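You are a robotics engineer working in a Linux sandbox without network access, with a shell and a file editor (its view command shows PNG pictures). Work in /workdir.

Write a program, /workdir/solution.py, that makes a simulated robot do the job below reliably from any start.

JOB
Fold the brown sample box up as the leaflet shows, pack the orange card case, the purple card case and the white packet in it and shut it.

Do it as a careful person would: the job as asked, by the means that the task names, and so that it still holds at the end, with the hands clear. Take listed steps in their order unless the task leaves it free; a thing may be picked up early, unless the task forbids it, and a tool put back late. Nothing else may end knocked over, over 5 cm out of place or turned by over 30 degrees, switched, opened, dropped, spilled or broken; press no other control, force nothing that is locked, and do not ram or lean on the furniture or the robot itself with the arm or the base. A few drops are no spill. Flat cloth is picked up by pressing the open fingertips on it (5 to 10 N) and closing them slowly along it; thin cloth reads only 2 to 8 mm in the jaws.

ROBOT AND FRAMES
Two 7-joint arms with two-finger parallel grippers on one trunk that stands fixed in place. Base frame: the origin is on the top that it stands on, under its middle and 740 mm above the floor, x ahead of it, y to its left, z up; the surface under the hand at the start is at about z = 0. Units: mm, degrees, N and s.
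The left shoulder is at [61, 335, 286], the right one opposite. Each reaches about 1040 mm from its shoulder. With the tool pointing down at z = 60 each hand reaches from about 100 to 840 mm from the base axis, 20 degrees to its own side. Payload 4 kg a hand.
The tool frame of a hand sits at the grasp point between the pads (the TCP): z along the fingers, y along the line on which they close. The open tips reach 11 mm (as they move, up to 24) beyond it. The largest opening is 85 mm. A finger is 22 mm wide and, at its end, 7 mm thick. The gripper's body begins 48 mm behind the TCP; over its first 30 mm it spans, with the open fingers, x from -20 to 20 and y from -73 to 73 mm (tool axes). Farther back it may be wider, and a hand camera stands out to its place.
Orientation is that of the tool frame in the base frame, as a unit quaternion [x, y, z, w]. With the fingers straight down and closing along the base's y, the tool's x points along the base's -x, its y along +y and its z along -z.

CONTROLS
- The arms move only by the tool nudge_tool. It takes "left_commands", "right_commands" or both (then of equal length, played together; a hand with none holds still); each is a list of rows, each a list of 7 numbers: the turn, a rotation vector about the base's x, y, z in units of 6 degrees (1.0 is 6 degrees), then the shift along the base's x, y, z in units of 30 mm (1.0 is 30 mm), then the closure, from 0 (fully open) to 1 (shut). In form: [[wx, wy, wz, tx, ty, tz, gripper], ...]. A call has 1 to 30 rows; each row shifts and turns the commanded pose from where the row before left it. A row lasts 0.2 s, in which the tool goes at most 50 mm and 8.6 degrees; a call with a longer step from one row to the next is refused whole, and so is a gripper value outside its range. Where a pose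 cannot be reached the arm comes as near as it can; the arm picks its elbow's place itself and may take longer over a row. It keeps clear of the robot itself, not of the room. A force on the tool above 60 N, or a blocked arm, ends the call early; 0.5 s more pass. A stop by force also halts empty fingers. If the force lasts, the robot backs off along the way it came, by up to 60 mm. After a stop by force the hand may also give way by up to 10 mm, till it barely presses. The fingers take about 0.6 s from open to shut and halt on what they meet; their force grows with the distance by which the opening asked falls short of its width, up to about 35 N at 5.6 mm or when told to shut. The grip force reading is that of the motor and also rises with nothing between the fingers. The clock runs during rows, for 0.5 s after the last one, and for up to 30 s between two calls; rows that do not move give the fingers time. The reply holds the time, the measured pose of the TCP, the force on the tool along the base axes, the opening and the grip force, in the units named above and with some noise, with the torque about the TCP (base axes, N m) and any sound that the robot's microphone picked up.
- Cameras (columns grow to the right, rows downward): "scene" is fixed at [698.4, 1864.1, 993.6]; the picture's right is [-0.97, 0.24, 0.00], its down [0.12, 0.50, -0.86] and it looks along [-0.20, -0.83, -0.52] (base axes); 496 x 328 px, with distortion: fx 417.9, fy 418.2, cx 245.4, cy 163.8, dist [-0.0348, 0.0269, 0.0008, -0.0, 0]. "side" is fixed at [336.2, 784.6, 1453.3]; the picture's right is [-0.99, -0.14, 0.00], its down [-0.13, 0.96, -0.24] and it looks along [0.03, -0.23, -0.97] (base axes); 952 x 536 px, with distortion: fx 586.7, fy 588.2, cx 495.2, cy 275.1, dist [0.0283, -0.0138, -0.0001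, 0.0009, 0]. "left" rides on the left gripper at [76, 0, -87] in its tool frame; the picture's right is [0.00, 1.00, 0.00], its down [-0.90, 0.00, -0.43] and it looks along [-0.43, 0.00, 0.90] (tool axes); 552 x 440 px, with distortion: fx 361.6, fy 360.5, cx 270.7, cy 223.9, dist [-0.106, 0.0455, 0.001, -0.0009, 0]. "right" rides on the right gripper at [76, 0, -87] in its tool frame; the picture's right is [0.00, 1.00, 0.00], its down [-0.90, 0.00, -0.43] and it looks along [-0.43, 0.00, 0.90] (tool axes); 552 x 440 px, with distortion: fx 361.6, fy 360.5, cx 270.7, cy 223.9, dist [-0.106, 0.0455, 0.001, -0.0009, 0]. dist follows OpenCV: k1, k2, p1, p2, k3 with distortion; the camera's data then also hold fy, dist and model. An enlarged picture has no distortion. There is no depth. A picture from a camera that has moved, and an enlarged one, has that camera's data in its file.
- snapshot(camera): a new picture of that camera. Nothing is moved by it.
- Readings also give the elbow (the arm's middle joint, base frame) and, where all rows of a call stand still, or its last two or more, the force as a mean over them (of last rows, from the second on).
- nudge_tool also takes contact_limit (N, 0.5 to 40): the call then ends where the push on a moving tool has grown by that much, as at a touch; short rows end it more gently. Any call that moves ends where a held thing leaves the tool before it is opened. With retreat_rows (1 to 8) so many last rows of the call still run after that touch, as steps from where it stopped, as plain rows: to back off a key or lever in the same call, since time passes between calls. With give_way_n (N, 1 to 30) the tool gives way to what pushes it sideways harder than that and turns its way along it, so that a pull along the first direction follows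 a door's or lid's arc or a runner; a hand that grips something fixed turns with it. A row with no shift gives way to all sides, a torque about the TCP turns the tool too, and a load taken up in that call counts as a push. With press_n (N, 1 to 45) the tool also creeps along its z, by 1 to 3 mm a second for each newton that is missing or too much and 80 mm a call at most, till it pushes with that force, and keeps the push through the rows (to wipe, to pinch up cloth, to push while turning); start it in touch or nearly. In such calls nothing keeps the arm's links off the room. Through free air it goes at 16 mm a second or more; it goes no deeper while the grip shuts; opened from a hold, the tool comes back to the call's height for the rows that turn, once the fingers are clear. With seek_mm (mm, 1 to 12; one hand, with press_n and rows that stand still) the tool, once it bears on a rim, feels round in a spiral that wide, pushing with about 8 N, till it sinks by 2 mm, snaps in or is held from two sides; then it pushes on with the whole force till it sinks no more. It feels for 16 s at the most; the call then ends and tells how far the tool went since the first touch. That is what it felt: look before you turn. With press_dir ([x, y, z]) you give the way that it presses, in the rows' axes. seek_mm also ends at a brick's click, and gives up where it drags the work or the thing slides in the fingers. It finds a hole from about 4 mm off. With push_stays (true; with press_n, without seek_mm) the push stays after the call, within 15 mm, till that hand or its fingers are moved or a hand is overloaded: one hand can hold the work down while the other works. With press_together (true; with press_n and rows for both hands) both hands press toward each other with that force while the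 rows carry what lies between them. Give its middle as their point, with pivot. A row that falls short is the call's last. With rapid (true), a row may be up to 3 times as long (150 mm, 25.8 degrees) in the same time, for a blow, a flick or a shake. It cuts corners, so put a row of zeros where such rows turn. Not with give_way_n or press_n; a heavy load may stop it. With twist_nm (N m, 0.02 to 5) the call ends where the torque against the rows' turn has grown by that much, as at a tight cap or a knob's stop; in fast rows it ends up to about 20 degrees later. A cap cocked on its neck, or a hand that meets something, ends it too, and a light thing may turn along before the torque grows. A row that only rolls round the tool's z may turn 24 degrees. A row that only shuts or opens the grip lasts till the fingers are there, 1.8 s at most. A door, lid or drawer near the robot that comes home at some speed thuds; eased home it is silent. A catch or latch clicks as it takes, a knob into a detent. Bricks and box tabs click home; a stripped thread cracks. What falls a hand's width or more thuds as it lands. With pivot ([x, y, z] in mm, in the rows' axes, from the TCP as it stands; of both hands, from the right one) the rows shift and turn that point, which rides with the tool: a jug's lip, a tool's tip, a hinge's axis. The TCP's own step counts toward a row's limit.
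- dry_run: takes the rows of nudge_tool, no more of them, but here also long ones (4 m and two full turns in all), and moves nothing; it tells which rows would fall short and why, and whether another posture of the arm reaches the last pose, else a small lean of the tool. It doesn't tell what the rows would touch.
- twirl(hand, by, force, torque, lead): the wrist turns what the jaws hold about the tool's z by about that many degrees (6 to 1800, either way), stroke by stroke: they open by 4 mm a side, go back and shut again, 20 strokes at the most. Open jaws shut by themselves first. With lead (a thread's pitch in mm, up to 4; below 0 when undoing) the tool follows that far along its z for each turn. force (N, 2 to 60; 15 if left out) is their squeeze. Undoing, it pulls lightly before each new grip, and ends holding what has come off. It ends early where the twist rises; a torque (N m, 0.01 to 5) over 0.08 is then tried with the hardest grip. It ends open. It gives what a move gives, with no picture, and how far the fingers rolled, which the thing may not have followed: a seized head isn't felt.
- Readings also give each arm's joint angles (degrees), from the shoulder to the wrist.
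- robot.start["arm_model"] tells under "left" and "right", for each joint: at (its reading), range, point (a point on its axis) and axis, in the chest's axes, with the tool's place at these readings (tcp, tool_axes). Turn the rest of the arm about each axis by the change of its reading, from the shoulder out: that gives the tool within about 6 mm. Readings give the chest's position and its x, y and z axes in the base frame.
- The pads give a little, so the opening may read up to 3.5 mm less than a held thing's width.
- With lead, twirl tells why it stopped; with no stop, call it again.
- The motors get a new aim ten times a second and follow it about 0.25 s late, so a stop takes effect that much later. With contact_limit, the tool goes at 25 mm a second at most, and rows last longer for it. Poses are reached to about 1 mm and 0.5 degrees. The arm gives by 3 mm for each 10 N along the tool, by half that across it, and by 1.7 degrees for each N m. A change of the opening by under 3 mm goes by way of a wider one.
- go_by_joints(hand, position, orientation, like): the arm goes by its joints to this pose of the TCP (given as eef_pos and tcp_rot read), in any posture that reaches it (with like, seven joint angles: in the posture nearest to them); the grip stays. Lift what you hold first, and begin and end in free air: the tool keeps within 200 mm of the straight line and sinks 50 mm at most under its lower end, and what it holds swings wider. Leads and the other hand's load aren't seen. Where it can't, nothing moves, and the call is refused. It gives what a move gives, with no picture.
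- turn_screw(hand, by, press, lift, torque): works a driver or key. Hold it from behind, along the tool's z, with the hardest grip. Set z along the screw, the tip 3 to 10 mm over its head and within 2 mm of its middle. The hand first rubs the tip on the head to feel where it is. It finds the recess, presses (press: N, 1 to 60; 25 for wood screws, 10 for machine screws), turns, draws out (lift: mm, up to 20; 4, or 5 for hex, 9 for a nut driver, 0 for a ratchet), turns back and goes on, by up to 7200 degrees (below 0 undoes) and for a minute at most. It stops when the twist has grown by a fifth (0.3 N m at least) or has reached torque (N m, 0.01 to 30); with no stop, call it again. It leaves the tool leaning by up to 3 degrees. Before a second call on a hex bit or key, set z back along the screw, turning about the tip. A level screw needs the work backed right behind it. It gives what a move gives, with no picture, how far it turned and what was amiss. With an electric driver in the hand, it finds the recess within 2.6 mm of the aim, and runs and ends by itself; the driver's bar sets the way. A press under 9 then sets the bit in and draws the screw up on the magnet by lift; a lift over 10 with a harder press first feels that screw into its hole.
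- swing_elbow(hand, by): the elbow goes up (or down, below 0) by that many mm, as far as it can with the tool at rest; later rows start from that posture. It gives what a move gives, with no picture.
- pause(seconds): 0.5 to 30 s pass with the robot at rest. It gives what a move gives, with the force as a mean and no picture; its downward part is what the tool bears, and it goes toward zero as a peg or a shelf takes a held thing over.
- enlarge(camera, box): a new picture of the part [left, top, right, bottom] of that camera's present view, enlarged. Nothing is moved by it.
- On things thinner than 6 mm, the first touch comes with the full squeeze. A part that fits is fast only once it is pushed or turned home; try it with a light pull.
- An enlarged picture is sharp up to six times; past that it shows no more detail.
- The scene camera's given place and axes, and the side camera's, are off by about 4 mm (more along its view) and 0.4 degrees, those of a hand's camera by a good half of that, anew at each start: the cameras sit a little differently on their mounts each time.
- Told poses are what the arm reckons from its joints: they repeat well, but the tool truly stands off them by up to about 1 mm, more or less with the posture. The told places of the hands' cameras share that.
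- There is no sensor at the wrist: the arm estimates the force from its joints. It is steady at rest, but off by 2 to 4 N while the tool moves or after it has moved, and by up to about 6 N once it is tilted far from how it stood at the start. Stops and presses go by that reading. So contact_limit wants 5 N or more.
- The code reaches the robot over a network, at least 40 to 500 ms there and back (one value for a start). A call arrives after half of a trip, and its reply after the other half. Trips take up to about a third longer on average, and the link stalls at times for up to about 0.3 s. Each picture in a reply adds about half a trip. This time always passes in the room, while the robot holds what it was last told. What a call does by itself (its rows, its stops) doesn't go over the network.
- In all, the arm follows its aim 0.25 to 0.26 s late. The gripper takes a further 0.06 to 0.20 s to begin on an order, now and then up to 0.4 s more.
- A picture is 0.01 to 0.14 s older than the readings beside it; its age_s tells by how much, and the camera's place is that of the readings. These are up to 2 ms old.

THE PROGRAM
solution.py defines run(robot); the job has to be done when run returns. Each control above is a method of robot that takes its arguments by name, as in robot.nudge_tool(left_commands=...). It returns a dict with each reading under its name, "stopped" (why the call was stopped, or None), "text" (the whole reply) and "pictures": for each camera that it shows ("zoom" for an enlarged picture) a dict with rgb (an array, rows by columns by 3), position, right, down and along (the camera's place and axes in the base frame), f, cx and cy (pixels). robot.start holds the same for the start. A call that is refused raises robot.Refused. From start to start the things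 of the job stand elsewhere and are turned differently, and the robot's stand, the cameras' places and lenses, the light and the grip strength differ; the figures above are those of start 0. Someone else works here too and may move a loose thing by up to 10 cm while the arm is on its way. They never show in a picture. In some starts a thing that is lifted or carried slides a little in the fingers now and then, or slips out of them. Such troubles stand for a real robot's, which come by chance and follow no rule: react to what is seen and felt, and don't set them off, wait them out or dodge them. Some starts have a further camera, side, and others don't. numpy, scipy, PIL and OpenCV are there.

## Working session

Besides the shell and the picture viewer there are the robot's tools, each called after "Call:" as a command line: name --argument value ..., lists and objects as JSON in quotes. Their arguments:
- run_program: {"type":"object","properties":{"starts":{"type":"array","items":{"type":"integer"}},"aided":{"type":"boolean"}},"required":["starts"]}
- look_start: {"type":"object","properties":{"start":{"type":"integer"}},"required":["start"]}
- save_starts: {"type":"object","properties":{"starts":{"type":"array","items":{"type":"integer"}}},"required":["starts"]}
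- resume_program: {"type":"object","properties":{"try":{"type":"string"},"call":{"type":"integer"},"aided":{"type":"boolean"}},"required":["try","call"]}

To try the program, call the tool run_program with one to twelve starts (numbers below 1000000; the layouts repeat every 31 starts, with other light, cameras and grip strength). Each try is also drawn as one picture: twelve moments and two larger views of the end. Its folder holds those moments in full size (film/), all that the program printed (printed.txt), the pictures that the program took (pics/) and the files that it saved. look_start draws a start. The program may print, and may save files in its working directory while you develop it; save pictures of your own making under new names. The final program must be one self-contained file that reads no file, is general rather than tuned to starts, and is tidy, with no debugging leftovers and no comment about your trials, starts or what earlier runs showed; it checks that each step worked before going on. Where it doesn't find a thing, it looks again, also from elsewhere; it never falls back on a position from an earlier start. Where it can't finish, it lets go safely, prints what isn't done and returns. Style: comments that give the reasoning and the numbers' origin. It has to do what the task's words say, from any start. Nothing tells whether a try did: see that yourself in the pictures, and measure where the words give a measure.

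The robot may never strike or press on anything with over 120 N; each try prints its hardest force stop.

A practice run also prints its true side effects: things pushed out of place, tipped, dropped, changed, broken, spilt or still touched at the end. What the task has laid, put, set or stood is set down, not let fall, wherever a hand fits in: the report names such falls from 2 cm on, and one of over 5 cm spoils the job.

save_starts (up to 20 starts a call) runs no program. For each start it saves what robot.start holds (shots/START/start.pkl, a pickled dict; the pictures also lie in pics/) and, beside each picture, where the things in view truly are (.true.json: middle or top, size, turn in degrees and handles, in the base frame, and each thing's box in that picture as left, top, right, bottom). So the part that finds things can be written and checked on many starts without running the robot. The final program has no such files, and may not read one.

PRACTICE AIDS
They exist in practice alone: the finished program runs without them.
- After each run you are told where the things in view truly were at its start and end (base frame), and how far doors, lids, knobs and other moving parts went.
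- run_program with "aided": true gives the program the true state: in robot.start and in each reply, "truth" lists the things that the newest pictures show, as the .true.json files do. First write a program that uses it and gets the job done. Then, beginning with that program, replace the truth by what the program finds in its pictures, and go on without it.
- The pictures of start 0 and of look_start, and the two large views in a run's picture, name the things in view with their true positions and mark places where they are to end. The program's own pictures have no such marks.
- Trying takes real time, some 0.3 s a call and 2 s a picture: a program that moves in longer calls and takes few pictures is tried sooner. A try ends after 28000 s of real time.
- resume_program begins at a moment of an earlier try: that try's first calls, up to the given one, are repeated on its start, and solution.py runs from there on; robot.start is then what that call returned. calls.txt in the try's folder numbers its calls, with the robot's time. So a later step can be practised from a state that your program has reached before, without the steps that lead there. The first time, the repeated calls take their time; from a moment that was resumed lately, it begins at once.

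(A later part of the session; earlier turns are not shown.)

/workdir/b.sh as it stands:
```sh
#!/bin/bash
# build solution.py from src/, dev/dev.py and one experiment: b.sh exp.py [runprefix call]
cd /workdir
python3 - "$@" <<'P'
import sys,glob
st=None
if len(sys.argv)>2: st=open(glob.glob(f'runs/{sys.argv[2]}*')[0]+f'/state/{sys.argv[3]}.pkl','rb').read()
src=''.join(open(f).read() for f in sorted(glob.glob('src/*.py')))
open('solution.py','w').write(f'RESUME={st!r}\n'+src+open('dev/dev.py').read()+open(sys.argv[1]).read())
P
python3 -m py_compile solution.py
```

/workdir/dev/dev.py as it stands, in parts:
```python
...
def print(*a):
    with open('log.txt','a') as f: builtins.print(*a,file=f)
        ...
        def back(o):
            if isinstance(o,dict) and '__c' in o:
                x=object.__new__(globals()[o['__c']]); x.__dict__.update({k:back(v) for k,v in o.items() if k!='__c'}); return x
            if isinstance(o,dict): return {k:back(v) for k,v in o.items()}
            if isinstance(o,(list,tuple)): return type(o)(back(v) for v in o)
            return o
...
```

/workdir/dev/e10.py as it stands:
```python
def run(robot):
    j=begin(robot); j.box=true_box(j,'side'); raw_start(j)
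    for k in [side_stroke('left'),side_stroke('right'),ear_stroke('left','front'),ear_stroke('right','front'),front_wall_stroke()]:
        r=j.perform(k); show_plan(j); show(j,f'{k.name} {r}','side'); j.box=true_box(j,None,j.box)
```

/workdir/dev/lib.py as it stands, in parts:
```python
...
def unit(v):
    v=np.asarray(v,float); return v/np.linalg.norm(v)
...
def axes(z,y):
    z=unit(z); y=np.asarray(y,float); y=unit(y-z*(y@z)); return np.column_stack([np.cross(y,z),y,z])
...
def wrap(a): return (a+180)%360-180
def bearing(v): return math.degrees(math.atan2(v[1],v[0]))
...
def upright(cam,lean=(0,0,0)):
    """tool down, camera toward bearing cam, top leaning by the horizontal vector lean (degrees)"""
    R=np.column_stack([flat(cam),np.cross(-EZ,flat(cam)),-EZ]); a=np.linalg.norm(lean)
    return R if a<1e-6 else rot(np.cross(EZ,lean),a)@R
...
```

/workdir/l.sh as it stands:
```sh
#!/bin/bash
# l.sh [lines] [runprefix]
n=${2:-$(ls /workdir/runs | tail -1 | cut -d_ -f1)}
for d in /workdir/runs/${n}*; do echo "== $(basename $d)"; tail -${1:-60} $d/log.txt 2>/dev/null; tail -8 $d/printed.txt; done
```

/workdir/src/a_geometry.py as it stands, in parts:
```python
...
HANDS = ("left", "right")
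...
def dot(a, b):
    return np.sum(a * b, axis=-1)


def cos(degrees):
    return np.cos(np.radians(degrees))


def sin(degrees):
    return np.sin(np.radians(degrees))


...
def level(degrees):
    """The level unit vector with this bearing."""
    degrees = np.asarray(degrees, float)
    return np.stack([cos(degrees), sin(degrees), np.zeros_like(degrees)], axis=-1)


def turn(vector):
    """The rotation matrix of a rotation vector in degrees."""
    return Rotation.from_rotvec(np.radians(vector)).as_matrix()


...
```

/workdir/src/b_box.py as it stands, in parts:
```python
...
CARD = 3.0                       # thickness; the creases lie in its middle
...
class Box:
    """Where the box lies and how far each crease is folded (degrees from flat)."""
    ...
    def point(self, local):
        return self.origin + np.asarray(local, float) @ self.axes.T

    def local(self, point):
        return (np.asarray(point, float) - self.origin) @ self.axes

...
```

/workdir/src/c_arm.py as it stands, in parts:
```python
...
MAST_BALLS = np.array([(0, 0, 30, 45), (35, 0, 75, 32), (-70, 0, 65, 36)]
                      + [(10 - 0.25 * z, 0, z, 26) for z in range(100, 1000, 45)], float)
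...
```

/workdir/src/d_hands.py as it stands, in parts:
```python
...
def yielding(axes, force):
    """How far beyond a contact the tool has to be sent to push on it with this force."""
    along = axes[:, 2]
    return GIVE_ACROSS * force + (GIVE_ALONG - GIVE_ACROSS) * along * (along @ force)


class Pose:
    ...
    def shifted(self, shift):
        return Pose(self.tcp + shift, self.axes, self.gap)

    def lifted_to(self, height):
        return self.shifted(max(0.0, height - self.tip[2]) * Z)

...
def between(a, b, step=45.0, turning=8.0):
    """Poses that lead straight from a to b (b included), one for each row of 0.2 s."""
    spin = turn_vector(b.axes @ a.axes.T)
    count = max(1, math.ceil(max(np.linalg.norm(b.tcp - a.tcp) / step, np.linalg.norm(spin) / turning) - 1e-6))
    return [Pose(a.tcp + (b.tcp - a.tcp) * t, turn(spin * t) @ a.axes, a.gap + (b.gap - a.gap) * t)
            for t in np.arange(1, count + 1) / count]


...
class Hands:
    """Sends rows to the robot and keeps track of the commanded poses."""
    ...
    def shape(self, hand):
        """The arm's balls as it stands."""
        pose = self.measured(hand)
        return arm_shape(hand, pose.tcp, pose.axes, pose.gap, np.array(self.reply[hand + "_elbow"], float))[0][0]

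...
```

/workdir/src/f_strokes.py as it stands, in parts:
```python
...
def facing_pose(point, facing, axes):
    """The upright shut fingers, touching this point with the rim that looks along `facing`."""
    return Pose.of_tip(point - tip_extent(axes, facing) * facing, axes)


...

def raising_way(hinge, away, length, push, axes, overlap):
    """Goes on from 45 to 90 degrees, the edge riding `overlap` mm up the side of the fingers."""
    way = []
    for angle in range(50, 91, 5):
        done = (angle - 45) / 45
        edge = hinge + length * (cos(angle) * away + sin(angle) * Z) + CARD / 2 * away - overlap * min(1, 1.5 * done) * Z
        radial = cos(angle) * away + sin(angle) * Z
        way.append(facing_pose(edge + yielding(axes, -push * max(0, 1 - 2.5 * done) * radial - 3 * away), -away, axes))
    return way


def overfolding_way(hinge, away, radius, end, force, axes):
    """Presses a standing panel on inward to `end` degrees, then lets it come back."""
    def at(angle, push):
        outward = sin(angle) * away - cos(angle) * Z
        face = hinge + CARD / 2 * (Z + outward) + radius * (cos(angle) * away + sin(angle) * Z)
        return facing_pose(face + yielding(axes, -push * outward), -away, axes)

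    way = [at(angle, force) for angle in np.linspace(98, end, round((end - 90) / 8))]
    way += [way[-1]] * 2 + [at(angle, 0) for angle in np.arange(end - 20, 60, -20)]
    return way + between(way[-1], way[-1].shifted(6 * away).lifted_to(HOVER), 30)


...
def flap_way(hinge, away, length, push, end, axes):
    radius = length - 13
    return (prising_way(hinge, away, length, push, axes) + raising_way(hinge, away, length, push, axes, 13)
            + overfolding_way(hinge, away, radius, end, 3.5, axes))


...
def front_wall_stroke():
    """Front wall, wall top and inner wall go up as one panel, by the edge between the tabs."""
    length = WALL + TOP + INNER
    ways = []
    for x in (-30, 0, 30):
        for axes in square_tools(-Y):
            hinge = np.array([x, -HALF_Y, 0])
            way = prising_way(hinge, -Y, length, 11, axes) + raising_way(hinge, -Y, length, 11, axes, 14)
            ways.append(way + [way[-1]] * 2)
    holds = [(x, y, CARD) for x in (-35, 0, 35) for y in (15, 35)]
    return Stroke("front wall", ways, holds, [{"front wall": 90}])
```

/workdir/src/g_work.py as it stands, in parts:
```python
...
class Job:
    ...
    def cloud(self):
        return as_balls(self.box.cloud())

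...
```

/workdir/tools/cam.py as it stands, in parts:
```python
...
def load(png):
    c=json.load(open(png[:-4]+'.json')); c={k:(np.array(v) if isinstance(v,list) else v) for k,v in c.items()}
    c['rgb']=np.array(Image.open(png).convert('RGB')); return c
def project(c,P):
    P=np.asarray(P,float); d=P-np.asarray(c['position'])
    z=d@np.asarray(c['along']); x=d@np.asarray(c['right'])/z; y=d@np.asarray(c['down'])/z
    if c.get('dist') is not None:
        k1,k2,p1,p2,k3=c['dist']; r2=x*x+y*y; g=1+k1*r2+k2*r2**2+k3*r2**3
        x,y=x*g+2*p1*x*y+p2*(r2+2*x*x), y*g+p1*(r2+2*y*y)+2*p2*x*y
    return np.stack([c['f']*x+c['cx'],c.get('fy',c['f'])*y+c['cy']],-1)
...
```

Call:
run_program --starts '[28]' --aided true

```text
start 28: the program ran to its end; ended at 41 s after 27 calls; force stops 0; side effects: samples is still touched; picture: runs/020_start28/film.png
truly, at the start (base frame, mm): brown sample box middle [239.0, -81.0, 2.0], turned 117.0 degrees; orange card case middle [469.0, -233.0, 9.0], turned -144.0 degrees; brown sample box inside top [238.0, -82.0, 3.0], turned 117.0 degrees; purple card case middle [360.0, -511.0, 9.0], turned -70.0 degrees; white packet middle [311.0, -341.0, 10.0], turned -132.0 degrees; brown sample box wall top middle [346.0, -26.0, 2.0], turned to -0.0 degrees (shut 90.0, open 0.0); brown sample box inner wall middle [369.0, -15.0, 2.0], turned to -0.0 degrees (shut 90.0, open 0.0); brown sample box front wall middle [323.0, -38.0, 2.0], turned to -0.0 degrees (shut 90.0, open 0.0); brown sample box left front ear middle [391.0, -165.0, 2.0], turned to -0.0 degrees (shut 90.0, open 0.0); brown sample box left side middle [305.0, -209.0, 2.0], turned to 0.0 degrees (shut 90.0, open 0.0); brown sample box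 right front ear middle [260.0, 91.0, 2.0], turned to -0.0 degrees (shut 90.0, open 0.0); brown sample box back wall middle [155.0, -124.0, 2.0], turned to -0.0 degrees (shut 90.0, open 0.0); brown sample box right side middle [174.0, 47.0, 2.0], turned to 0.0 degrees (shut 90.0, open 0.0); brown sample box left back ear middle [221.0, -252.0, 2.0], turned to 0.0 degrees (shut 90.0, open 0.0); brown sample box right back ear middle [90.0, 5.0, 2.0], turned to 0.0 degrees (shut 90.0, open 0.0); brown sample box left lid wing middle [134.0, -285.0, 2.0], turned to 0.0 degrees (shut 90.0, open 0.0)
truly, at the end (base frame, mm): brown sample box middle [237.0, -78.0, 1.0], turned 117.0 degrees; orange card case middle [469.0, -233.0, 9.0], turned -144.0 degrees; brown sample box inside top [236.0, -79.0, 3.0], turned 117.0 degrees; purple card case middle [360.0, -511.0, 9.0], turned -70.0 degrees; white packet middle [311.0, -341.0, 10.0], turned -132.0 degrees; brown sample box back wall middle [154.0, -121.0, 2.0], turned to 0.2 degrees (shut 90.0, open 0.0); brown sample box left side middle [297.0, -194.0, 22.0], turned to 67.3 degrees (shut 90.0, open 0.0); brown sample box left back ear middle [214.0, -237.0, 22.0], turned to -1.4 degrees (shut 90.0, open 0.0); brown sample box left front ear middle [383.0, -150.0, 22.0], turned to -1.3 degrees (shut 90.0, open 0.0); brown sample box front wall middle [321.0, -35.0, 2.0], turned to 0.0 degrees (shut 90.0, open 0.0); brown sample box lid middle [75.0, -162.0, 2.0], turned to -0.2 degrees (shut 90.0, open 0.0); brown sample box right side middle [171.0, 50.0, 2.0], turned to 0.1 degrees (shut 90.0, open 0.0); brown sample box wall top middle [344.0, -23.0, 2.0], turned to -0.0 degrees (shut 90.0, open 0.0); brown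 sample box right back ear middle [88.0, 7.0, 2.0], turned to 0.1 degrees (shut 90.0, open 0.0); brown sample box inner wall middle [367.0, -11.0, 2.0], turned to -0.0 degrees (shut 90.0, open 0.0); brown sample box right front ear middle [257.0, 94.0, 2.0], turned to -0.0 degrees (shut 90.0, open 0.0)
truly, parts that move: brown sample box wall top turns from 90 (shut) to 0 (open) degrees: -0 at the start, -0 to -0 on the way, -0 at the end; brown sample box inner wall turns from 90 (shut) to 0 (open) degrees: -0 at the start, -0 to -0 on the way, -0 at the end; brown sample box front wall turns from 90 (shut) to 0 (open) degrees: -0 at the start, -0 to -0 on the way, 0 at the end; brown sample box left front ear turns from 90 (shut) to 0 (open) degrees: -0 at the start, -1.3 to -0 on the way, -1.3 at the end; brown sample box left side turns from 90 (shut) to 0 (open) degrees: 0 at the start, 0 to 135.2 on the way, 67.3 at the end; brown sample box right front ear turns from 90 (shut) to 0 (open) degrees: -0 at the start, -0 to -0 on the way, -0 at the end; brown sample box back wall turns from 90 (shut) to 0 (open) degrees: -0 at the start, -0 to 0.3 on the way, 0.2 at the end; brown sample box right side turns from 90 (shut) to 0 (open) degrees: 0 at the start, 0 to 0.1 on the way, 0.1 at the end
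```

```bash
cd /workdir; ./l.sh
```

```text
== 020_start28
   plan 29 worker left cam -180 hold [-15.0, 25.0, 6.0] roll 1 lean [24.0, 14.0]
[8] ready t=21 box [239.0, -80.8] y117.0  | l [-184.7, 0.1, 75.4] f[0, -1, 1] | r [-13.0, 26.5, 3.3] f[-2, -2, 28]
[9] 7 t=23 box [239.0, -80.8] y117.0  | l [-181.7, -0.3, 0.9] f[-2, -1, 3]
[10] 9 aim [-173.6, 0.0, -0.6]  t=24 box [239.0, -80.8] y117.0  | l [-177.4, -0.5, 1.0] f[-8, -2, 1]
[11] 11 aim [-166.4, 0.0, -0.6]  t=25 box [237.8, -79.0] y117.2 LS=2 | l [-175.0, -1.1, 2.5] f[-15, -1, 0]
[12] 13 aim [-166.4, 0.0, 2.9]  t=26 box [237.6, -78.8] y117.2 LS=6 | l [-174.5, -1.2, 5.8] f[-14, -1, -1]
[13] 15 aim [-165.5, 0.0, 9.6]  t=27 box [237.6, -78.2] y117.2 LS=14 | l [-173.0, -1.4, 11.4] f[-13, -1, -2]
[14] 17 aim [-163.6, 0.0, 16.1]  t=28 box [237.6, -78.0] y117.3 LS=23 | l [-170.9, -1.3, 18.3] f[-12, -1, 0]
[15] 19 aim [-160.8, 0.0, 22.1]  t=29 box [237.4, -78.0] y117.3 LS=32 | l [-167.7, -1.3, 25.3] f[-10, -2, 0]
[16] 21 aim [-157.2, -0.0, 27.4]  t=30 box [237.4, -78.0] y117.3 LS=42 | l [-163.3, -1.1, 31.1] f[-9, -2, 2]
[17] 23 aim [-154.8, 0.0, 30.6]  t=31 box [237.4, -78.0] y117.3 LS=46 | l [-160.1, -1.1, 34.3] f[-9, -2, 2]
[18] 25 aim [-150.8, 0.0, 32.1]  t=32 box [237.4, -78.0] y117.3 LS=52 | l [-157.0, -1.1, 37.1] f[-9, -2, 5]
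[19] 27 aim [-143.4, -0.0, 30.5]  t=33 box [237.4, -78.0] y117.3 LS=59 | l [-152.6, -1.1, 40.1] f[-12, -2, 11]
[20] 29 aim [-135.7, -0.0, 31.8]  t=34 box [237.4, -78.0] y117.3 LS=69 | l [-145.3, -1.2, 43.8] f[-11, -3, 14]
[21] 31 aim [-127.0, -0.0, 33.2]  t=35 box [237.4, -78.0] y117.3 LS=84 | l [-134.3, -0.8, 46.4] f[-7, -3, 18]
[22] 33 aim [-118.7, 0.0, 30.9]  t=36 box [237.4, -78.0] y117.3 LS=96 | l [-124.8, -0.8, 46.5] f[-1, -2, 23]
[23] 35 aim [-111.4, 0.0, 26.4]  t=37 box [237.4, -78.0] y117.3 LS=110 | l [-114.1, -0.9, 44.1] f[5, -2, 29]
[24] 37 aim [-108.4, 0.0, 23.5]  t=38 box [237.4, -78.0] y117.3 LS=135 | l [-108.7, -0.1, 24.8] f[-2, -1, 4]
[25] 39 aim [-119.3, 0.0, 30.7]  t=39 box [237.4, -78.0] y117.3 LS=111 | l [-119.8, -0.4, 31.1] f[-2, -2, 0]
[26] 41 aim [-141.2, -0.0, 32.3]  t=40 box [237.4, -78.0] y117.3 LS=76 | l [-141.5, 0.5, 31.6] f[0, -3, 2]
[27] 43 aim [-147.2, -0.0, 75.0]  t=40 box [237.4, -78.0] y117.3 LS=67 | l [-147.9, -0.4, 75.0] f[0, -1, -1]
```

```bash
cd /workdir; python3 - <<'P'
s=open('src/f_strokes.py').read()
a=s.index('def raising_way'); b=s.index('def overfolding_way')
s=s[:a]+'''def raising_way(hinge, away, length, axes, overlap=13.0):
    """Lets the prised panel fall back to about 16 degrees, meets its edge again with the side
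    of the fingers, `overlap` mm above their tips, and pushes it upright."""
    def at(angle, force):
        edge = hinge + length * cos(angle) * away + CARD / 2 * away + max(1.0, length * sin(angle) - overlap) * Z
        return facing_pose(edge + yielding(axes, -force * away), -away, axes)

    clear = at(14, 0).shifted(5 * away)
    high = clear.lifted_to(length * sin(35))
    return (between(high.shifted(-8 * away), high, 8) + between(high, clear, 14) + [clear]
            + [at(angle, 5) for angle in (20, 26, 32, 39, 46, 54, 62, 71, 80, 90)])


'''+s[b:]
s=s.replace("raising_way(hinge, away, length, push, axes, 13)","raising_way(hinge, away, length, axes)").replace("raising_way(hinge, -Y, length, 11, axes, 14)","raising_way(hinge, -Y, length, axes)")
open('src/f_strokes.py','w').write(s)
P
./b.sh dev/e10.py
```

```text
(no output)
```

Call:
run_program --starts '[26,28]' --aided true

```text
start 26: the program ran to its end; ended at 128 s after 47 calls; force stops 0; side effects: samples is still touched; samples inner is still touched; picture: runs/021_start26/film.png
truly, at the start (base frame, mm): brown sample box middle [218.0, 77.0, 2.0], turned 172.0 degrees; orange card case middle [474.0, -4.0, 9.0], turned -36.0 degrees; brown sample box inside top [218.0, 75.0, 3.0], turned 172.0 degrees; purple card case middle [364.0, -264.0, 9.0], turned -152.0 degrees; white packet middle [483.0, -217.0, 10.0], turned -101.0 degrees; brown sample box left front ear middle [374.0, 152.0, 2.0], turned to -0.0 degrees (shut 90.0, open 0.0); brown sample box left side middle [361.0, 56.0, 2.0], turned to 0.0 degrees (shut 90.0, open 0.0); brown sample box left back ear middle [347.0, -36.0, 2.0], turned to 0.0 degrees (shut 90.0, open 0.0); brown sample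 box front wall middle [231.0, 170.0, 2.0], turned to -0.0 degrees (shut 90.0, open 0.0); brown sample box wall top middle [235.0, 196.0, 2.0], turned to -0.0 degrees (shut 90.0, open 0.0); brown sample box inner wall middle [239.0, 221.0, 2.0], turned to -0.0 degrees (shut 90.0, open 0.0); brown sample box left lid wing middle [324.0, -127.0, 2.0], turned to 0.0 degrees (shut 90.0, open 0.0); brown sample box back wall middle [204.0, -16.0, 2.0], turned to -0.0 degrees (shut 90.0, open 0.0); brown sample box lid flap middle [179.0, -188.0, 2.0], turned to 0.0 degrees (shut 90.0, open 0.0); brown sample box lid middle [191.0, -104.0, 2.0], turned to -0.0 degrees (shut 90.0, open 0.0); brown sample box right front ear middle [89.0, 194.0, 2.0], turned to -0.0 degrees (shut 90.0, open 0.0)
truly, at the end (base frame, mm): brown sample box middle [295.0, 33.0, 2.0], turned 171.0 degrees; orange card case middle [476.0, -4.0, 9.0], turned -35.0 degrees; brown sample box inside top [295.0, 31.0, 3.0], turned 171.0 degrees; purple card case middle [398.0, -287.0, 9.0], turned -173.0 degrees; white packet middle [483.0, -217.0, 10.0], turned -101.0 degrees; brown sample box inner wall middle [308.0, 107.0, 72.0], turned to 8.5 degrees (shut 90.0, open 0.0); brown sample box wall top middle [309.0, 115.0, 48.0], turned to 28.8 degrees (shut 90.0, open 0.0); brown sample box back wall middle [280.0, -60.0, 2.0], turned to 0.1 degrees (shut 90.0, open 0.0); brown sample box front wall middle [308.0, 110.0, 23.0], turned to 73.6 degrees (shut 90.0, open 0.0); brown sample box right side middle [160.0, 55.0, 18.0], turned to 46.5 degrees (shut 90.0, open 0.0); brown sample box right back ear middle [145.0, -37.0, 18.0], turned to -0.1 degrees (shut 90.0, open 0.0); brown sample box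 left front ear middle [417.0, 85.0, 36.0], turned to 82.6 degrees (shut 90.0, open 0.0); brown sample box lid middle [265.0, -148.0, 2.0], turned to -0.0 degrees (shut 90.0, open 0.0); brown sample box right front ear middle [175.0, 151.0, 17.0], turned to -1.5 degrees (shut 90.0, open 0.0); brown sample box right lid wing middle [133.0, -129.0, 2.0], turned to 0.3 degrees (shut 90.0, open 0.0); brown sample box left side middle [428.0, 11.0, 20.0], turned to 55.0 degrees (shut 90.0, open 0.0)
truly, parts that move: brown sample box left front ear turns from 90 (shut) to 0 (open) degrees: -0 at the start, -0 to 82.6 on the way, 82.6 at the end; brown sample box left side turns from 90 (shut) to 0 (open) degrees: 0 at the start, 0 to 65.2 on the way, 55 at the end; brown sample box left back ear turns from 90 (shut) to 0 (open) degrees: 0 at the start, 0 to 0.1 on the way, 0 at the end; brown sample box front wall turns from 90 (shut) to 0 (open) degrees: -0 at the start, -0 to 73.6 on the way, 73.6 at the end; brown sample box wall top turns from 90 (shut) to 0 (open) degrees: -0 at the start, -0 to 29.2 on the way, 28.8 at the end; brown sample box inner wall turns from 90 (shut) to 0 (open) degrees: -0 at the start, -0 to 8.7 on the way, 8.5 at the end; brown sample box left lid wing turns from 90 (shut) to 0 (open) degrees: 0 at the start, 0 to 0.1 on the way, 0.1 at the end; brown sample box back wall turns from 90 (shut) to 0 (open) degrees: -0 at the start, -0 to 0.1 on the way, 0.1 at the end

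start 28: the program crashed; ended at 39 s after 14 calls; force stops 0; side effects: none; picture: runs/021_start28/film.png
truly, at the start (base frame, mm): brown sample box middle [239.0, -81.0, 2.0], turned 117.0 degrees; orange card case middle [469.0, -233.0, 9.0], turned -144.0 degrees; brown sample box inside top [238.0, -82.0, 3.0], turned 117.0 degrees; purple card case middle [360.0, -511.0, 9.0], turned -70.0 degrees; white packet middle [311.0, -341.0, 10.0], turned -132.0 degrees; brown sample box wall top middle [346.0, -26.0, 2.0], turned to -0.0 degrees (shut 90.0, open 0.0); brown sample box inner wall middle [369.0, -15.0, 2.0], turned to -0.0 degrees (shut 90.0, open 0.0); brown sample box front wall middle [323.0, -38.0, 2.0], turned to -0.0 degrees (shut 90.0, open 0.0); brown sample box left front ear middle [391.0, -165.0, 2.0], turned to -0.0 degrees (shut 90.0, open 0.0); brown sample box left side middle [305.0, -209.0, 2.0], turned to 0.0 degrees (shut 90.0, open 0.0); brown sample box right front ear middle [260.0, 91.0, 2.0], turned to -0.0 degrees (shut 90.0, open 0.0); brown sample box back wall middle [155.0, -124.0, 2.0], turned to -0.0 degrees (shut 90.0, open 0.0); brown sample box right side middle [174.0, 47.0, 2.0], turned to 0.0 degrees (shut 90.0, open 0.0); brown sample box left back ear middle [221.0, -252.0, 2.0], turned to 0.0 degrees (shut 90.0, open 0.0); brown sample box right back ear middle [90.0, 5.0, 2.0], turned to 0.0 degrees (shut 90.0, open 0.0); brown sample box left lid wing middle [134.0, -285.0, 2.0], turned to 0.0 degrees (shut 90.0, open 0.0)
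truly, at the end (base frame, mm): brown sample box middle [238.0, -79.0, 2.0], turned 117.0 degrees; orange card case middle [469.0, -233.0, 9.0], turned -144.0 degrees; brown sample box inside top [236.0, -80.0, 3.0], turned 117.0 degrees; purple card case middle [360.0, -511.0, 9.0], turned -70.0 degrees; white packet middle [311.0, -341.0, 10.0], turned -132.0 degrees; brown sample box left side middle [298.0, -196.0, 22.0], turned to 63.3 degrees (shut 90.0, open 0.0); brown sample box left back ear middle [215.0, -239.0, 22.0], turned to 0.1 degrees (shut 90.0, open 0.0); brown sample box left front ear middle [384.0, -151.0, 22.0], turned to -0.0 degrees (shut 90.0, open 0.0); brown sample box back wall middle [154.0, -122.0, 2.0], turned to 0.0 degrees (shut 90.0, open 0.0); brown sample box front wall middle [321.0, -36.0, 2.0], turned to 0.1 degrees (shut 90.0, open 0.0); brown sample box left lid wing middle [134.0, -283.0, 2.0], turned to 0.0 degrees (shut 90.0, open 0.0); brown sample box wall top middle [344.0, -24.0, 2.0], turned to -0.0 degrees (shut 90.0, open 0.0); brown sample box inner wall middle [367.0, -12.0, 2.0], turned to -0.0 degrees (shut 90.0, open 0.0); brown sample box lid middle [75.0, -163.0, 2.0], turned to -0.0 degrees (shut 90.0, open 0.0); brown sample box lid flap middle [0.0, -202.0, 2.0], turned to 0.0 degrees (shut 90.0, open 0.0); brown sample box right side middle [171.0, 49.0, 2.0], turned to 0.1 degrees (shut 90.0, open 0.0)
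truly, parts that move: brown sample box wall top turns from 90 (shut) to 0 (open) degrees: -0 at the start, -0 to -0 on the way, -0 at the end; brown sample box inner wall turns from 90 (shut) to 0 (open) degrees: -0 at the start, -0 to -0 on the way, -0 at the end; brown sample box front wall turns from 90 (shut) to 0 (open) degrees: -0 at the start, -0 to 0.1 on the way, 0.1 at the end; brown sample box left front ear turns from 90 (shut) to 0 (open) degrees: -0 at the start, -0 to -0 on the way, -0 at the end; brown sample box left side turns from 90 (shut) to 0 (open) degrees: 0 at the start, 0 to 63.4 on the way, 63.3 at the end; brown sample box right front ear turns from 90 (shut) to 0 (open) degrees: -0 at the start, -0 to -0 on the way, -0 at the end; brown sample box back wall turns from 90 (shut) to 0 (open) degrees: -0 at the start, -0 to 0.2 on the way, 0 at the end; brown sample box right side turns from 90 (shut) to 0 (open) degrees: 0 at the start, 0 to 0.1 on the way, 0.1 at the end
Traceback (most recent call last):
  File "solution.py", line 788, in run
    r=j.perform(k); show_plan(j); show(j,f'{k.name} {r}','side'); j.box=true_box(j,None,j.box)
  File "solution.py", line 699, in perform
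    self.hold(OTHER[plan.worker], plan.hold, stroke.press)
    ~~~~~~~~~^^^^^^^^^^^^^^^^^^^^^^^^^^^^^^^^^^^^^^^^^^^^^
  File "solution.py", line 679, in hold
    self.travel(hand, touch.lifted_to(HOVER), [touch])
    ~~~~~~~~~~~^^^^^^^^^^^^^^^^^^^^^^^^^^^^^^^^^^^^^^^
  File "solution.py", line 642, in travel
    self.make_way(OTHER[hand], hand, goal, then)
    ~~~~~~~~~~~~~^^^^^^^^^^^^^^^^^^^^^^^^^^^^^^^
  File "solution.py", line 668, in make_way
    raise Trouble(f"no place to take the {hand} hand out of the way")
<run_path>.Trouble: no place to take the right hand out of the way
```

```bash
cd /workdir; ./l.sh
```

```text
== 021_start26
   plan 34 worker left cam -180 hold [55.0, -25.0, 3.0] roll -5 lean [0.0, 0.0]
[10] left side None t=29 box [216.0, 78.4] y171.2 LS=65 | l [-147.2, -0.5, 74.8] f[-1, 1, 1] | r [57.0, -27.2, 3.1] f[3, 8, 27]
   plan 32 worker right cam -90 hold [-20.0, -25.0, 6.0] roll -3 lean [-10.0, 10.0]
[19] right side None t=51 box [219.6, 76.6] y171.3 LS=65 RS=66 | l [-23.9, -23.4, 5.3] f[1, -5, 30] | r [142.4, -0.5, 74.4] f[1, 0, 0]
   TEXT 21 the right forearm leant on something, up to 21 N
   TEXT 21 stopped in row 10 (right hand): the arm was blocked (forearm on something outside); the commanded pose is now the measured one
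   TEXT 22 the right forearm leant on something, up to 14 N
   plan 32 worker right cam -135 hold [0.0, 35.0, 5.0] roll -1 lean [11.0, 8.0]
[29] left front ear None t=76 box [219.0, 76.8] y171.2 LS=55 RS=66 LFE=77 | l [0.0, 35.6, 3.5] f[-2, -2, 14] | r [-97.6, -96.7, 75.4] f[0, 0, 1]
   plan 11 worker right cam -135 hold [-70.0, -25.0, 9.0] roll -99 lean [-0.0, -28.0]
[38] right front ear None t=98 box [297.2, 33.8] y170.8 LS=55 RS=46 LFE=76 RFE=-2 | l [-73.8, -25.9, 7.1] f[-2, 2, 16] | r [94.4, -94.6, 75.4] f[0, 1, 0]
   plan 29 worker right cam -90 hold [35.0, 35.0, 9.0] roll 6 lean [28.0, 0.0]
[47] front wall None t=127 box [295.2, 32.8] y170.6 LS=55 RS=46 LFE=82 RFE=-2 FW=74 WT=29 IW=9 | l [36.5, 37.4, 6.9] f[-1, 0, 30] | r [-0.8, -82.3, 83.1] f[-1, -2, 4]
== 021_start28
   plan 29 worker left cam -180 hold [-15.0, 25.0, 6.0] roll 1 lean [24.0, 14.0]
[10] left side None t=32 box [237.2, -78.0] y117.4 LS=63 | l [-148.1, -0.5, 75.4] f[0, 0, 1] | r [-10.5, 26.1, 3.4] f[0, -1, 26]
   TEXT 12 right hand out of reach, approached as far as the arm can: row 8 (row 8: the arm would meet the robot's body; short by 30.0 mm and 6.0 degrees)
   TEXT 13 right hand out of reach, approached as far as the arm can: row 1 (row 1: the arm would meet the robot's body; short by 29.0 mm and 7.0 degrees)
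   TEXT 14 the right forearm leant on something, up to 53 N
   TEXT 14 stopped in row 2 (right hand): the arm was blocked (forearm on something outside); the commanded pose is now the measured one
    self.travel(hand, touch.lifted_to(HOVER), [touch])
    ~~~~~~~~~~~^^^^^^^^^^^^^^^^^^^^^^^^^^^^^^^^^^^^^^^
  File "solution.py", line 642, in travel
    self.make_way(OTHER[hand], hand, goal, then)
    ~~~~~~~~~~~~~^^^^^^^^^^^^^^^^^^^^^^^^^^^^^^^
  File "solution.py", line 668, in make_way
    raise Trouble(f"no place to take the {hand} hand out of the way")
<run_path>.Trouble: no place to take the right hand out of the way
```

```bash
cd /workdir; cat > tmp/col.py <<'E'
import sys,json,pickle,glob,numpy as np,cv2
sys.path.insert(0,'tools'); from cam import *
exec(''.join(open(f).read() for f in sorted(glob.glob('src/[abc]*.py'))))
P=json.load(open('tools/poses.json'))
from collections import defaultdict
A=defaultdict(list)
for s in range(31):
    d=pickle.load(open(f'shots/{s}/start.pkl','rb'))
    for cam in d['pictures']:
        c=load(f'shots/{s}/pics/000_{cam}.png'); T={t['name']:t for t in json.load(open(f'shots/{s}/pics/000_{cam}.true.json'))['things']}
        L=np.log(cv2.GaussianBlur(c['rgb'].astype(np.float32),(0,0),1)+3); u=L[...,2]-L[...,0]; v=L[...,1]-(L[...,0]+L[...,2])/2; w=L.mean(-1)
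        m=(u>.3)&(abs(v-.03)<.12)
        if m.mean()<.03: continue
        ref=np.array([np.median(x[m]) for x in(u,v,w)]); A['table'].append(ref)
        def get(pts):
            q=project(c,pts).round().astype(int); ok=(q[:,0]>=0)&(q[:,1]>=0)&(q[:,0]<u.shape[1])&(q[:,1]<u.shape[0]); q=q[ok]
            if len(q)<len(pts)*.7: return None
            return np.array([np.median(x[q[:,1],q[:,0]]) for x in(u,v,w)])-ref
        B=Box(*P[str(s)])
        if 'brown sample box' in T:
            r=get(B.cloud())
            if r is not None and r[0]<-.9: A['card'].append(r)
        for n in('orange card case','purple card case','white packet'):
            if n in T:
                t=T[n]; F=Box(*t['centre'][:2],t['yaw']); r=get(F.point([(x*t['size'][0],y*t['size'][1],t['size'][2]) for x in(-.35,0,.35) for y in(-.35,0,.35)]))
                if r is not None: A[n].append(r)
        if 'leaflet' in T:
            t=T['leaflet']; A['size'].append(t['size']); F=Box(*t['centre'][:2],t['yaw'])
            r=get(F.point([(x,-96+135*h,265*h) for x in(-200,-100,0,100,200) for h in(.03,.33,.6,.85)]))
            if r is not None: A['leaflet'].append(r)
for k,v in A.items():
    v=np.array(v); print(k,len(v))
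    for i in range(3): print('    ',np.percentile(v[:,i],[0,3,15,50,85,97,100]).round(2))
E
python3 tmp/col.py
```

```text
table 121
     [0.31 0.31 0.33 0.4  0.49 0.55 0.59]
     [-0.03 -0.01  0.    0.02  0.04  0.05  0.05]
     [4.1  4.17 4.27 4.42 4.62 4.75 4.9 ]
card 53
     [-1.06 -1.04 -1.04 -1.01 -0.96 -0.92 -0.9 ]
     [0.04 0.05 0.05 0.05 0.06 0.07 0.07]
     [0.18 0.2  0.25 0.3  0.35 0.43 0.45]
orange card case 88
     [-3.92 -3.5  -3.08 -2.14 -1.45 -1.21 -0.46]
     [-0.1  -0.09 -0.03  0.12  0.46  0.64  0.75]
     [-0.54 -0.43 -0.24  0.08  0.4   0.59  0.91]
purple card case 87
     [-0.71 -0.43 -0.1   0.14  0.16  0.17  0.17]
     [-1.07 -1.03 -0.98 -0.91 -0.37  0.    0.02]
     [-2.06 -1.26 -0.24 -0.1   0.18  0.53  1.03]
white packet 81
     [-0.68 -0.54 -0.5  -0.46 -0.42 -0.39 -0.35]
     [-0.03 -0.02 -0.01 -0.01  0.    0.01  0.03]
     [-1.67 -0.6   0.53  0.8   0.92  1.    1.07]
size 47
     [420. 420. 420. 420. 420. 420. 420.]
     [193. 193. 193. 193. 193. 193. 193.]
     [265. 265. 265. 265. 265. 265. 265.]
leaflet 28
     [-0.55 -0.55 -0.54 -0.53 -0.51 -0.49 -0.47]
     [-0.   -0.    0.    0.01  0.01  0.01  0.02]
     [0.2  0.41 0.53 0.63 0.74 0.79 0.82]
```

```bash
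cd /workdir; cat > src/h_view.py <<'E'

# ---------------------------------------------------------------- pictures

class View:
    """A picture with its camera, the colours in it, and the part that the robot hides."""

    def __init__(self, picture, robot_balls):
        self.rgb = np.asarray(picture["rgb"])[..., :3]
        self.position = np.array(picture["position"], float)
        self.axes = np.array([picture["right"], picture["down"], picture["along"]], float)
        self.focus = np.array([picture["f"], picture.get("fy") or picture["f"]], float)
        self.centre = np.array([picture["cx"], picture["cy"]], float)
        self.lens = np.array(picture.get("dist") if picture.get("dist") is not None else np.zeros(5), float)
        self.size = np.array(self.rgb.shape[1::-1])

        # Logarithms turn light and colour cast into offsets, and the blue table gives those.
        # Relative to it, warmth is 0.45 on white, 1.0 on the card and above 1.2 on orange;
        # green is below -0.3 on purple and near 0 on everything else but orange.
        self.smooth = cv2.GaussianBlur(self.rgb.astype(np.float32), (0, 0), 0.7)
        red, green, blue = np.moveaxis(np.log(self.smooth + 3), -1, 0)
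        colours = np.stack([red - blue, green - (red + blue) / 2, (red + green + blue) / 3])
        table = (colours[0] < -0.2) & (np.abs(colours[1] - 0.02) < 0.08) & (colours[2] > 3.4)
        reference = np.median(colours[:, table], axis=1) if table.mean() > 0.01 else np.array([-0.4, 0.02, 4.4])
        self.warmth, self.green, self.light = colours - reference[:, None, None]

        self.hidden = np.zeros(self.warmth.shape, np.uint8)
        for ball in robot_balls:
            self.hide(ball)
        self.hidden = self.hidden > 0
        self.blue = (np.abs(self.warmth) < 0.2) & (np.abs(self.green) < 0.09) & (self.light > -1.0)
        self.brown = (self.warmth > 0.8) & (self.warmth < 1.55) & (np.abs(self.green - 0.06) < 0.09) & (self.light > -1.3)
        self.white = (np.abs(self.warmth - 0.47) < 0.17) & (np.abs(self.green) < 0.08) & (self.light > 0.35)

    def hide(self, ball):
        toward = ball[:3] - self.position
        distance = np.linalg.norm(toward)
        if distance > ball[3] + 15 and toward @ self.axes[2] > 0:
            side = unit(np.cross(toward, self.axes[1]))
            ring = np.outer(cos(np.arange(0, 360, 20)), side) + np.outer(sin(np.arange(0, 360, 20)), np.cross(unit(toward), side))
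            self.paint(self.hidden, ball[:3] + ring * ball[3] * distance / math.sqrt(distance ** 2 - ball[3] ** 2))

    def paint(self, canvas, outline, value=1):
        cv2.fillPoly(canvas, [np.round(self.pixels(outline) * 8).astype(np.int32)], value, shift=3)

    def pixels(self, points):
        seen = (np.asarray(points, float) - self.position) @ self.axes.T
        x, y = np.moveaxis(np.clip(seen[..., :2] / np.maximum(seen[..., 2:], 1.0), -20, 20), -1, 0)
        k1, k2, p1, p2, k3 = self.lens
        square = np.minimum(x * x + y * y, 1.5)     # the lens model holds inside the picture only
        scale = 1 + square * (k1 + square * (k2 + square * k3))
        bent = np.stack([x * scale + 2 * p1 * x * y + p2 * (square + 2 * x * x),
                         y * scale + 2 * p2 * x * y + p1 * (square + 2 * y * y)], axis=-1)
        return bent * self.focus + self.centre

    def on_level(self, pixels, height):
        """Where the rays through these pixels meet a level plane."""
        matrix = np.array([[self.focus[0], 0, self.centre[0]], [0, self.focus[1], self.centre[1]], [0, 0, 1]])
        flat = cv2.undistortPoints(np.asarray(pixels, float).reshape(-1, 1, 2), matrix, self.lens).reshape(-1, 2)
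        rays = np.column_stack([flat, np.ones(len(flat))]) @ self.axes
        return self.position + rays * ((height - self.position[2]) / np.minimum(rays[:, 2:], -1e-3))

    def sample(self, image, pixels, outside=0.0):
        """An image's values at these pixels."""
        flat = np.asarray(pixels, np.float32).reshape(-1, 2)
        padded = np.resize(flat, (len(flat) // 1000 + 1, 1000, 2))      # remap wants a modest 2-d array
        values = cv2.remap(np.asarray(image, np.float32), padded, None, cv2.INTER_LINEAR,
                           borderMode=cv2.BORDER_CONSTANT, borderValue=outside)
        return values.ravel()[:len(flat)].reshape(np.shape(pixels)[:-1])

    def evidence(self, mask, points):
        """1 where the mask covers a point's picture, -1 where not, 0 where it is not seen."""
        return self.sample((2.0 * mask - 1) * ~self.hidden, self.pixels(points))

E
cat > src/i_room.py <<'E'

# ---------------------------------------------------------------- finding the room

CELL = 5.0                       # of the map of the table
MAP = np.stack([*np.meshgrid(np.arange(-1100, 1500, CELL), np.arange(-1300, 1300, CELL)), np.zeros((520, 520))], axis=-1)
LEAFLET_HALF_WIDTH, LEAFLET_DEPTH, LEAFLET_RUN, LEAFLET_HEIGHT = 210.0, 193.0, 135.0, 265.0


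def find_table(views):
    """The largest rectangle of blue: its four edges as rows of outward normal and offset."""
    blue = np.any([view.evidence(view.blue, MAP) > 0.5 for view in views], axis=0).astype(np.uint8)
    blue = cv2.morphologyEx(blue, cv2.MORPH_OPEN, np.ones((7, 7), np.uint8))
    count, labels, stats, _ = cv2.connectedComponentsWithStats(cv2.dilate(blue, np.ones((41, 41), np.uint8)))
    if count < 2:
        return None
    points = MAP[(labels == 1 + stats[1:, cv2.CC_STAT_AREA].argmax()) & (blue > 0)]
    # Where the pictures end the blue ends too, so only rims with something seen beyond them count.
    seen = np.any([np.abs(view.evidence(view.blue, MAP)) > 0.5 for view in views], axis=0).astype(np.uint8)
    rim = MAP[(cv2.morphologyEx(blue, cv2.MORPH_GRADIENT, np.ones((3, 3), np.uint8)) & cv2.erode(seen, np.ones((7, 7), np.uint8))) > 0]
    hull = cv2.convexHull(points[:, :2].astype(np.float32)).reshape(-1, 2)

    def edges(yaw):
        normals = level(yaw + np.arange(4) * 90.0)
        return np.column_stack([normals, (hull @ normals[:, :2].T).max(0)])

    def support(yaw):
        return np.sum(np.abs(rim @ edges(yaw)[:, :3].T - edges(yaw)[:, 3] + 5) < 10)

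    return edges(max(np.arange(0, 90, 0.5), key=support))


def find_leaflet(views, table):
    """The leaflet is a white, printed board that leans back. Its frame: origin at the middle of
    its lower edge, y to the back. Returns the frame and how well it fits (0 to 1)."""
    def board(xs, ups):
        return np.array([(x * LEAFLET_HALF_WIDTH, up * LEAFLET_RUN, up * LEAFLET_HEIGHT) for x in xs for up in ups])

    inside = board(np.linspace(-0.94, 0.94, 9), np.linspace(0.04, 0.96, 6))
    around = np.vstack([board((-1.08, 1.08), np.linspace(0.1, 0.9, 6)), board(np.linspace(-0.9, 0.9, 9), (1.08,)),
                        [(x, -15, 0) for x in np.linspace(-190, 190, 9)]])
    papers = []
    for view in views:
        reach = max(3, round(75 * view.focus[0] / np.linalg.norm(view.position)))
        white = cv2.dilate(view.white.astype(np.uint8), np.ones((1, 1), np.uint8))
        closed = cv2.morphologyEx(white, cv2.MORPH_CLOSE, cv2.getStructuringElement(cv2.MORPH_ELLIPSE, (reach, reach)))
        printed = cv2.dilate((view.brown & (closed > 0)).astype(np.uint8), np.ones((2 * reach, 2 * reach), np.uint8))
        papers.append((2.0 * (closed & printed) - 1) * ~view.hidden)

    def fit(places):
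        frames = turn(np.outer(places[:, 2], Z))
        points = (places * (1, 1, 0))[:, None] + np.vstack([inside, around]) @ frames.transpose(0, 2, 1)
        total = 0
        for view, paper in zip(views, papers):
            values = view.sample(paper, view.pixels(points))
            in_front = dot(view.position - points[:, 0], frames @ unit((0, -LEAFLET_HEIGHT, LEAFLET_RUN))) > 100
            total = total + in_front * (2 * values[:, :len(inside)].mean(1) - values[:, len(inside):].mean(1)) / 3
        return total / len(views)

    spots = MAP[::5, ::5].reshape(-1, 3)
    spots = spots[np.max(spots @ table[:, :3].T - table[:, 3], axis=1) < 0]
    places = np.vstack([spots + (0, 0, yaw) for yaw in range(0, 360, 12)])
    best = places[fit(places).argmax()]
    for step in (12, 6, 3):
        places = best + np.stack(np.meshgrid(*[np.arange(-2, 3)] * 3), axis=-1).reshape(-1, 3) * (step, step, step / 4)
        best = places[fit(places).argmax()]
    return Box(*best), fit(best[None])[0]


def leaflet_solid(frame):
    slope = unit((0, -LEAFLET_HEIGHT, LEAFLET_RUN))
    faces = [(X, LEAFLET_HALF_WIDTH), (-X, LEAFLET_HALF_WIDTH), (Y, LEAFLET_DEPTH), (Z, LEAFLET_HEIGHT), (slope, 0), (-Y, 0)]
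    return np.array([[*(frame.axes @ normal), offset + frame.axes @ normal @ frame.origin] for normal, offset in faces])

E
cat > tools/off.py <<'E'
import sys,json,pickle,glob,time,builtins
import numpy as np
exec(''.join(open(f).read() for f in sorted(glob.glob('/workdir/src/*.py'))))
POSES=json.load(open('/workdir/tools/poses.json'))
class FakeRobot:
    def __init__(s,n): s.start=pickle.load(open(f'/workdir/shots/{n}/start.pkl','rb'))
def start_views(n,cams=('scene','side')):
    r=FakeRobot(n); H=Hands(r); balls=np.vstack([H.shape(h) for h in HANDS]+[MAST_BALLS])
    return [View(r.start['pictures'][c],balls) for c in cams if c in r.start['pictures']]
def truths(n):
    T={}
    for f in glob.glob(f'/workdir/shots/{n}/pics/*.true.json'):
        for t in json.load(open(f))['things']: T[t['name']]=t
    return T
def sheet(ims,nx,w,name='/workdir/tmp/m.png'):
    ims=[cv2.resize(i,(w,int(w*ims[0].shape[0]/ims[0].shape[1])),interpolation=cv2.INTER_AREA) for i in ims]
    while len(ims)%nx: ims.append(ims[0]*0)
    cv2.imwrite(name,np.vstack([np.hstack(ims[i:i+nx]) for i in range(0,len(ims),nx)])[...,::-1])
def line(im,v,P,c,closed=True,k=1):
    P=np.array(P,float); Q=np.vstack([np.linspace(a,b,8) for a,b in zip(P,np.roll(P,-1,0) if closed else P[1:])])
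    cv2.polylines(im,[np.round(((v.pixels(Q)+.5)*k-.5)*8).astype(np.int32)],False,c,1,cv2.LINE_AA,3)
def corners(T):
    return [np.r_[np.linalg.solve(np.array([T[i,:2],T[(i+1)%4,:2]]),[T[i,3],T[(i+1)%4,3]]),0] for i in range(4)]
E
cat > tmp/t2.py <<'E'
exec(open('tools/off.py').read())
ims=[]
for s in range(31):
    o=f'{s}'
    for cams in(('scene',),('scene','side')):
        t0=time.time(); V=start_views(s,cams); T=find_table(V); L,q=find_leaflet(V,T)
        i=np.argmax(T[:,:3]@L.axes[:,1]); T=np.roll(T,-i,0)
        o+=f' | yaw {bearing(T[0,:3]):.1f} {T[:,3].round()} depth {T[0,3]+T[2,3]:.0f} q{q:.2f}'
        t=truths(s).get('leaflet')
        if t: o+=f" err {L.local([*t['centre'][:2],0])[:2].round()-(0,96)} {wrap(L.yaw-t['yaw']):.0f}"
        if len(cams)==1:
            im=V[0].rgb.copy(); line(im,V[0],corners(T),(255,255,0)); line(im,V[0],L.point([(-210,0,0),(210,0,0),(210,135,265),(-210,135,265)]),(255,0,0)); ims.append(im)
    print(o,round(time.time()-t0,1))
sheet(ims,6,330)
E
python3 tmp/t2.py
```

```text
0 | yaw -45.5 [ 477. 1154.  286.  273.] depth 763 q0.60 err [ -5. -14.] -1 | yaw -45.0 [ 481. 1156.  276.  272.] depth 757 q0.61 err [ -8. -13.] 1 0.7
1 | yaw -45.5 [ 464. 1170.  285.  218.] depth 749 q0.99 err [33.  1.] 0 | yaw -46.5 [ 465. 1177.  305.  222.] depth 770 q0.88 err [ 16. -11.] 1 0.9
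2 | yaw -46.0 [ 462. 1056.  294.  265.] depth 756 q0.94 err [10.  3.] 0 | yaw -45.0 [ 477. 1153.  276.  262.] depth 753 q0.77 err [8. 1.] -0 0.7
3 | yaw -135.0 [421. 884. 304. 481.] depth 725 q0.83 | yaw -135.5 [425. 903. 329. 494.] depth 754 q0.80 0.7
4 | yaw -155.5 [513. 901. 516. 520.] depth 1029 q0.77 | yaw -135.5 [425. 901. 329. 503.] depth 754 q0.81 0.7
5 | yaw -132.5 [447. 892. 342. 514.] depth 789 q0.77 | yaw -135.5 [435. 904. 337. 521.] depth 773 q0.75 0.9
6 | yaw -45.0 [ 463. 1156.  286.  240.] depth 750 q0.95 err [-1.  3.] -1 | yaw -45.0 [ 467. 1156.  286.  240.] depth 753 q0.82 err [3. 3.] 0 0.7
7 | yaw -44.5 [1043.  451.  243.  299.] depth 1286 q0.53 err [-62. -85.] -72 | yaw 45.5 [ 479.  260.  299. 1142.] depth 778 q0.64 err [ 9. -8.] 0 0.7
8 | yaw -134.5 [424. 793. 323. 610.] depth 747 q0.75 | yaw -135.5 [419. 806. 332. 606.] depth 751 q0.69 0.7
9 | yaw -140.0 [459. 818. 368. 621.] depth 827 q0.85 | yaw -135.0 [431. 803. 332. 601.] depth 764 q0.62 0.6
10 | yaw -134.5 [441. 815. 323. 565.] depth 764 q0.77 | yaw -135.5 [436. 896. 336. 559.] depth 773 q0.70 0.8
11 | yaw -135.0 [435. 891. 325. 499.] depth 760 q0.76 | yaw -135.0 [435. 898. 325. 506.] depth 760 q0.77 0.7
12 | yaw -133.5 [438. 703. 318. 718.] depth 756 q0.77 | yaw -135.0 [424. 704. 325. 711.] depth 750 q0.59 0.8
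13 | yaw 44.0 [348. 515. 402. 866.] depth 749 q0.65 | yaw 45.0 [339. 513. 424. 898.] depth 764 q0.52 0.7
14 | yaw 48.5 [ 473.  262.  323. 1160.] depth 796 q0.77 err [-8. -6.] -2 | yaw 45.5 [ 471.  250.  283. 1145.] depth 754 q0.82 err [-4.  1.] 0 0.7
15 | yaw -44.5 [ 479. 1059.  281.  361.] depth 760 q0.43 err [-1. -1.] -2 | yaw -45.0 [ 474. 1057.  279.  361.] depth 753 q0.43 err [-4. -3.] -3 0.6
16 | yaw -137.0 [444. -37. 324. 694.] depth 768 q0.73 | yaw -135.0 [424. 714. 339. 707.] depth 764 q0.79 0.7
17 | yaw -135.0 [329. 905. 421. 527.] depth 750 q0.73 | yaw -135.0 [329. 905. 424. 527.] depth 753 q0.69 0.7
18 | yaw -132.5 [399. 835. 364. 561.] depth 763 q0.68 | yaw -135.0 [368. 845. 382. 552.] depth 750 q0.68 0.7
19 | yaw -45.0 [ 474. 1170.  283.  240.] depth 757 q0.94 err [14.  3.] -0 | yaw -45.0 [ 474. 1170.  283.  247.] depth 757 q0.82 err [12.  3.] -1 0.7
20 | yaw 45.5 [1109.  279.  263.  478.] depth 1371 q0.55 err [  89. -128.] 49 | yaw -45.5 [ 472. 1149.  284.  264.] depth 756 q0.58 err [  1. -15.] -0 0.7
21 | yaw -136.5 [425. 717. 334. 698.] depth 759 q0.78 | yaw -135.0 [435. 711. 325. 704.] depth 760 q0.80 0.6
22 | yaw -134.5 [434. 797. 319. 620.] depth 753 q0.84 | yaw -135.5 [430. 801. 335. 617.] depth 766 q0.82 0.8
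23 | yaw -135.0 [421. 806. 336. 601.] depth 757 q0.75 | yaw -135.0 [431. 806. 336. 608.] depth 767 q0.75 0.7
24 | yaw -132.0 [400. 809. 357. 555.] depth 758 q0.78 | yaw -135.0 [368. 856. 375. 555.] depth 742 q0.71 0.9
25 | yaw -90.0 [ 485. 1100.  880.  365.] depth 1365 q0.81 err [-12. -12.] 2 | yaw -45.5 [ 474. 1152.  286.  275.] depth 760 q0.54 err [ 4. -6.] 1 0.7
26 | yaw -136.5 [335. 801. 438. 622.] depth 774 q0.74 | yaw -135.5 [330. 802. 430. 615.] depth 760 q0.75 0.7
27 | yaw -44.0 [496. 982. 264. 297.] depth 760 q0.86 err [ -6. -12.] -0 | yaw -44.0 [ 496. 1147.  278.  297.] depth 774 q0.61 err [-1. -7.] 0 0.8
28 | yaw -132.5 [466. 907. 330. 487.] depth 796 q0.71 | yaw -135.0 [428. 912. 329. 477.] depth 757 q0.46 0.7
29 | yaw -47.0 [ 461. 1163.  301.  266.] depth 762 q0.87 err [ 8. -6.] 1 | yaw -45.0 [ 477. 1156.  276.  258.] depth 753 q0.71 err [  4. -10.] 0 0.8
30 | yaw -130.0 [331. 592. 355. 689.] depth 686 q0.64 | yaw -135.5 [383. 742. 382. 670.] depth 766 q0.70 0.7
```

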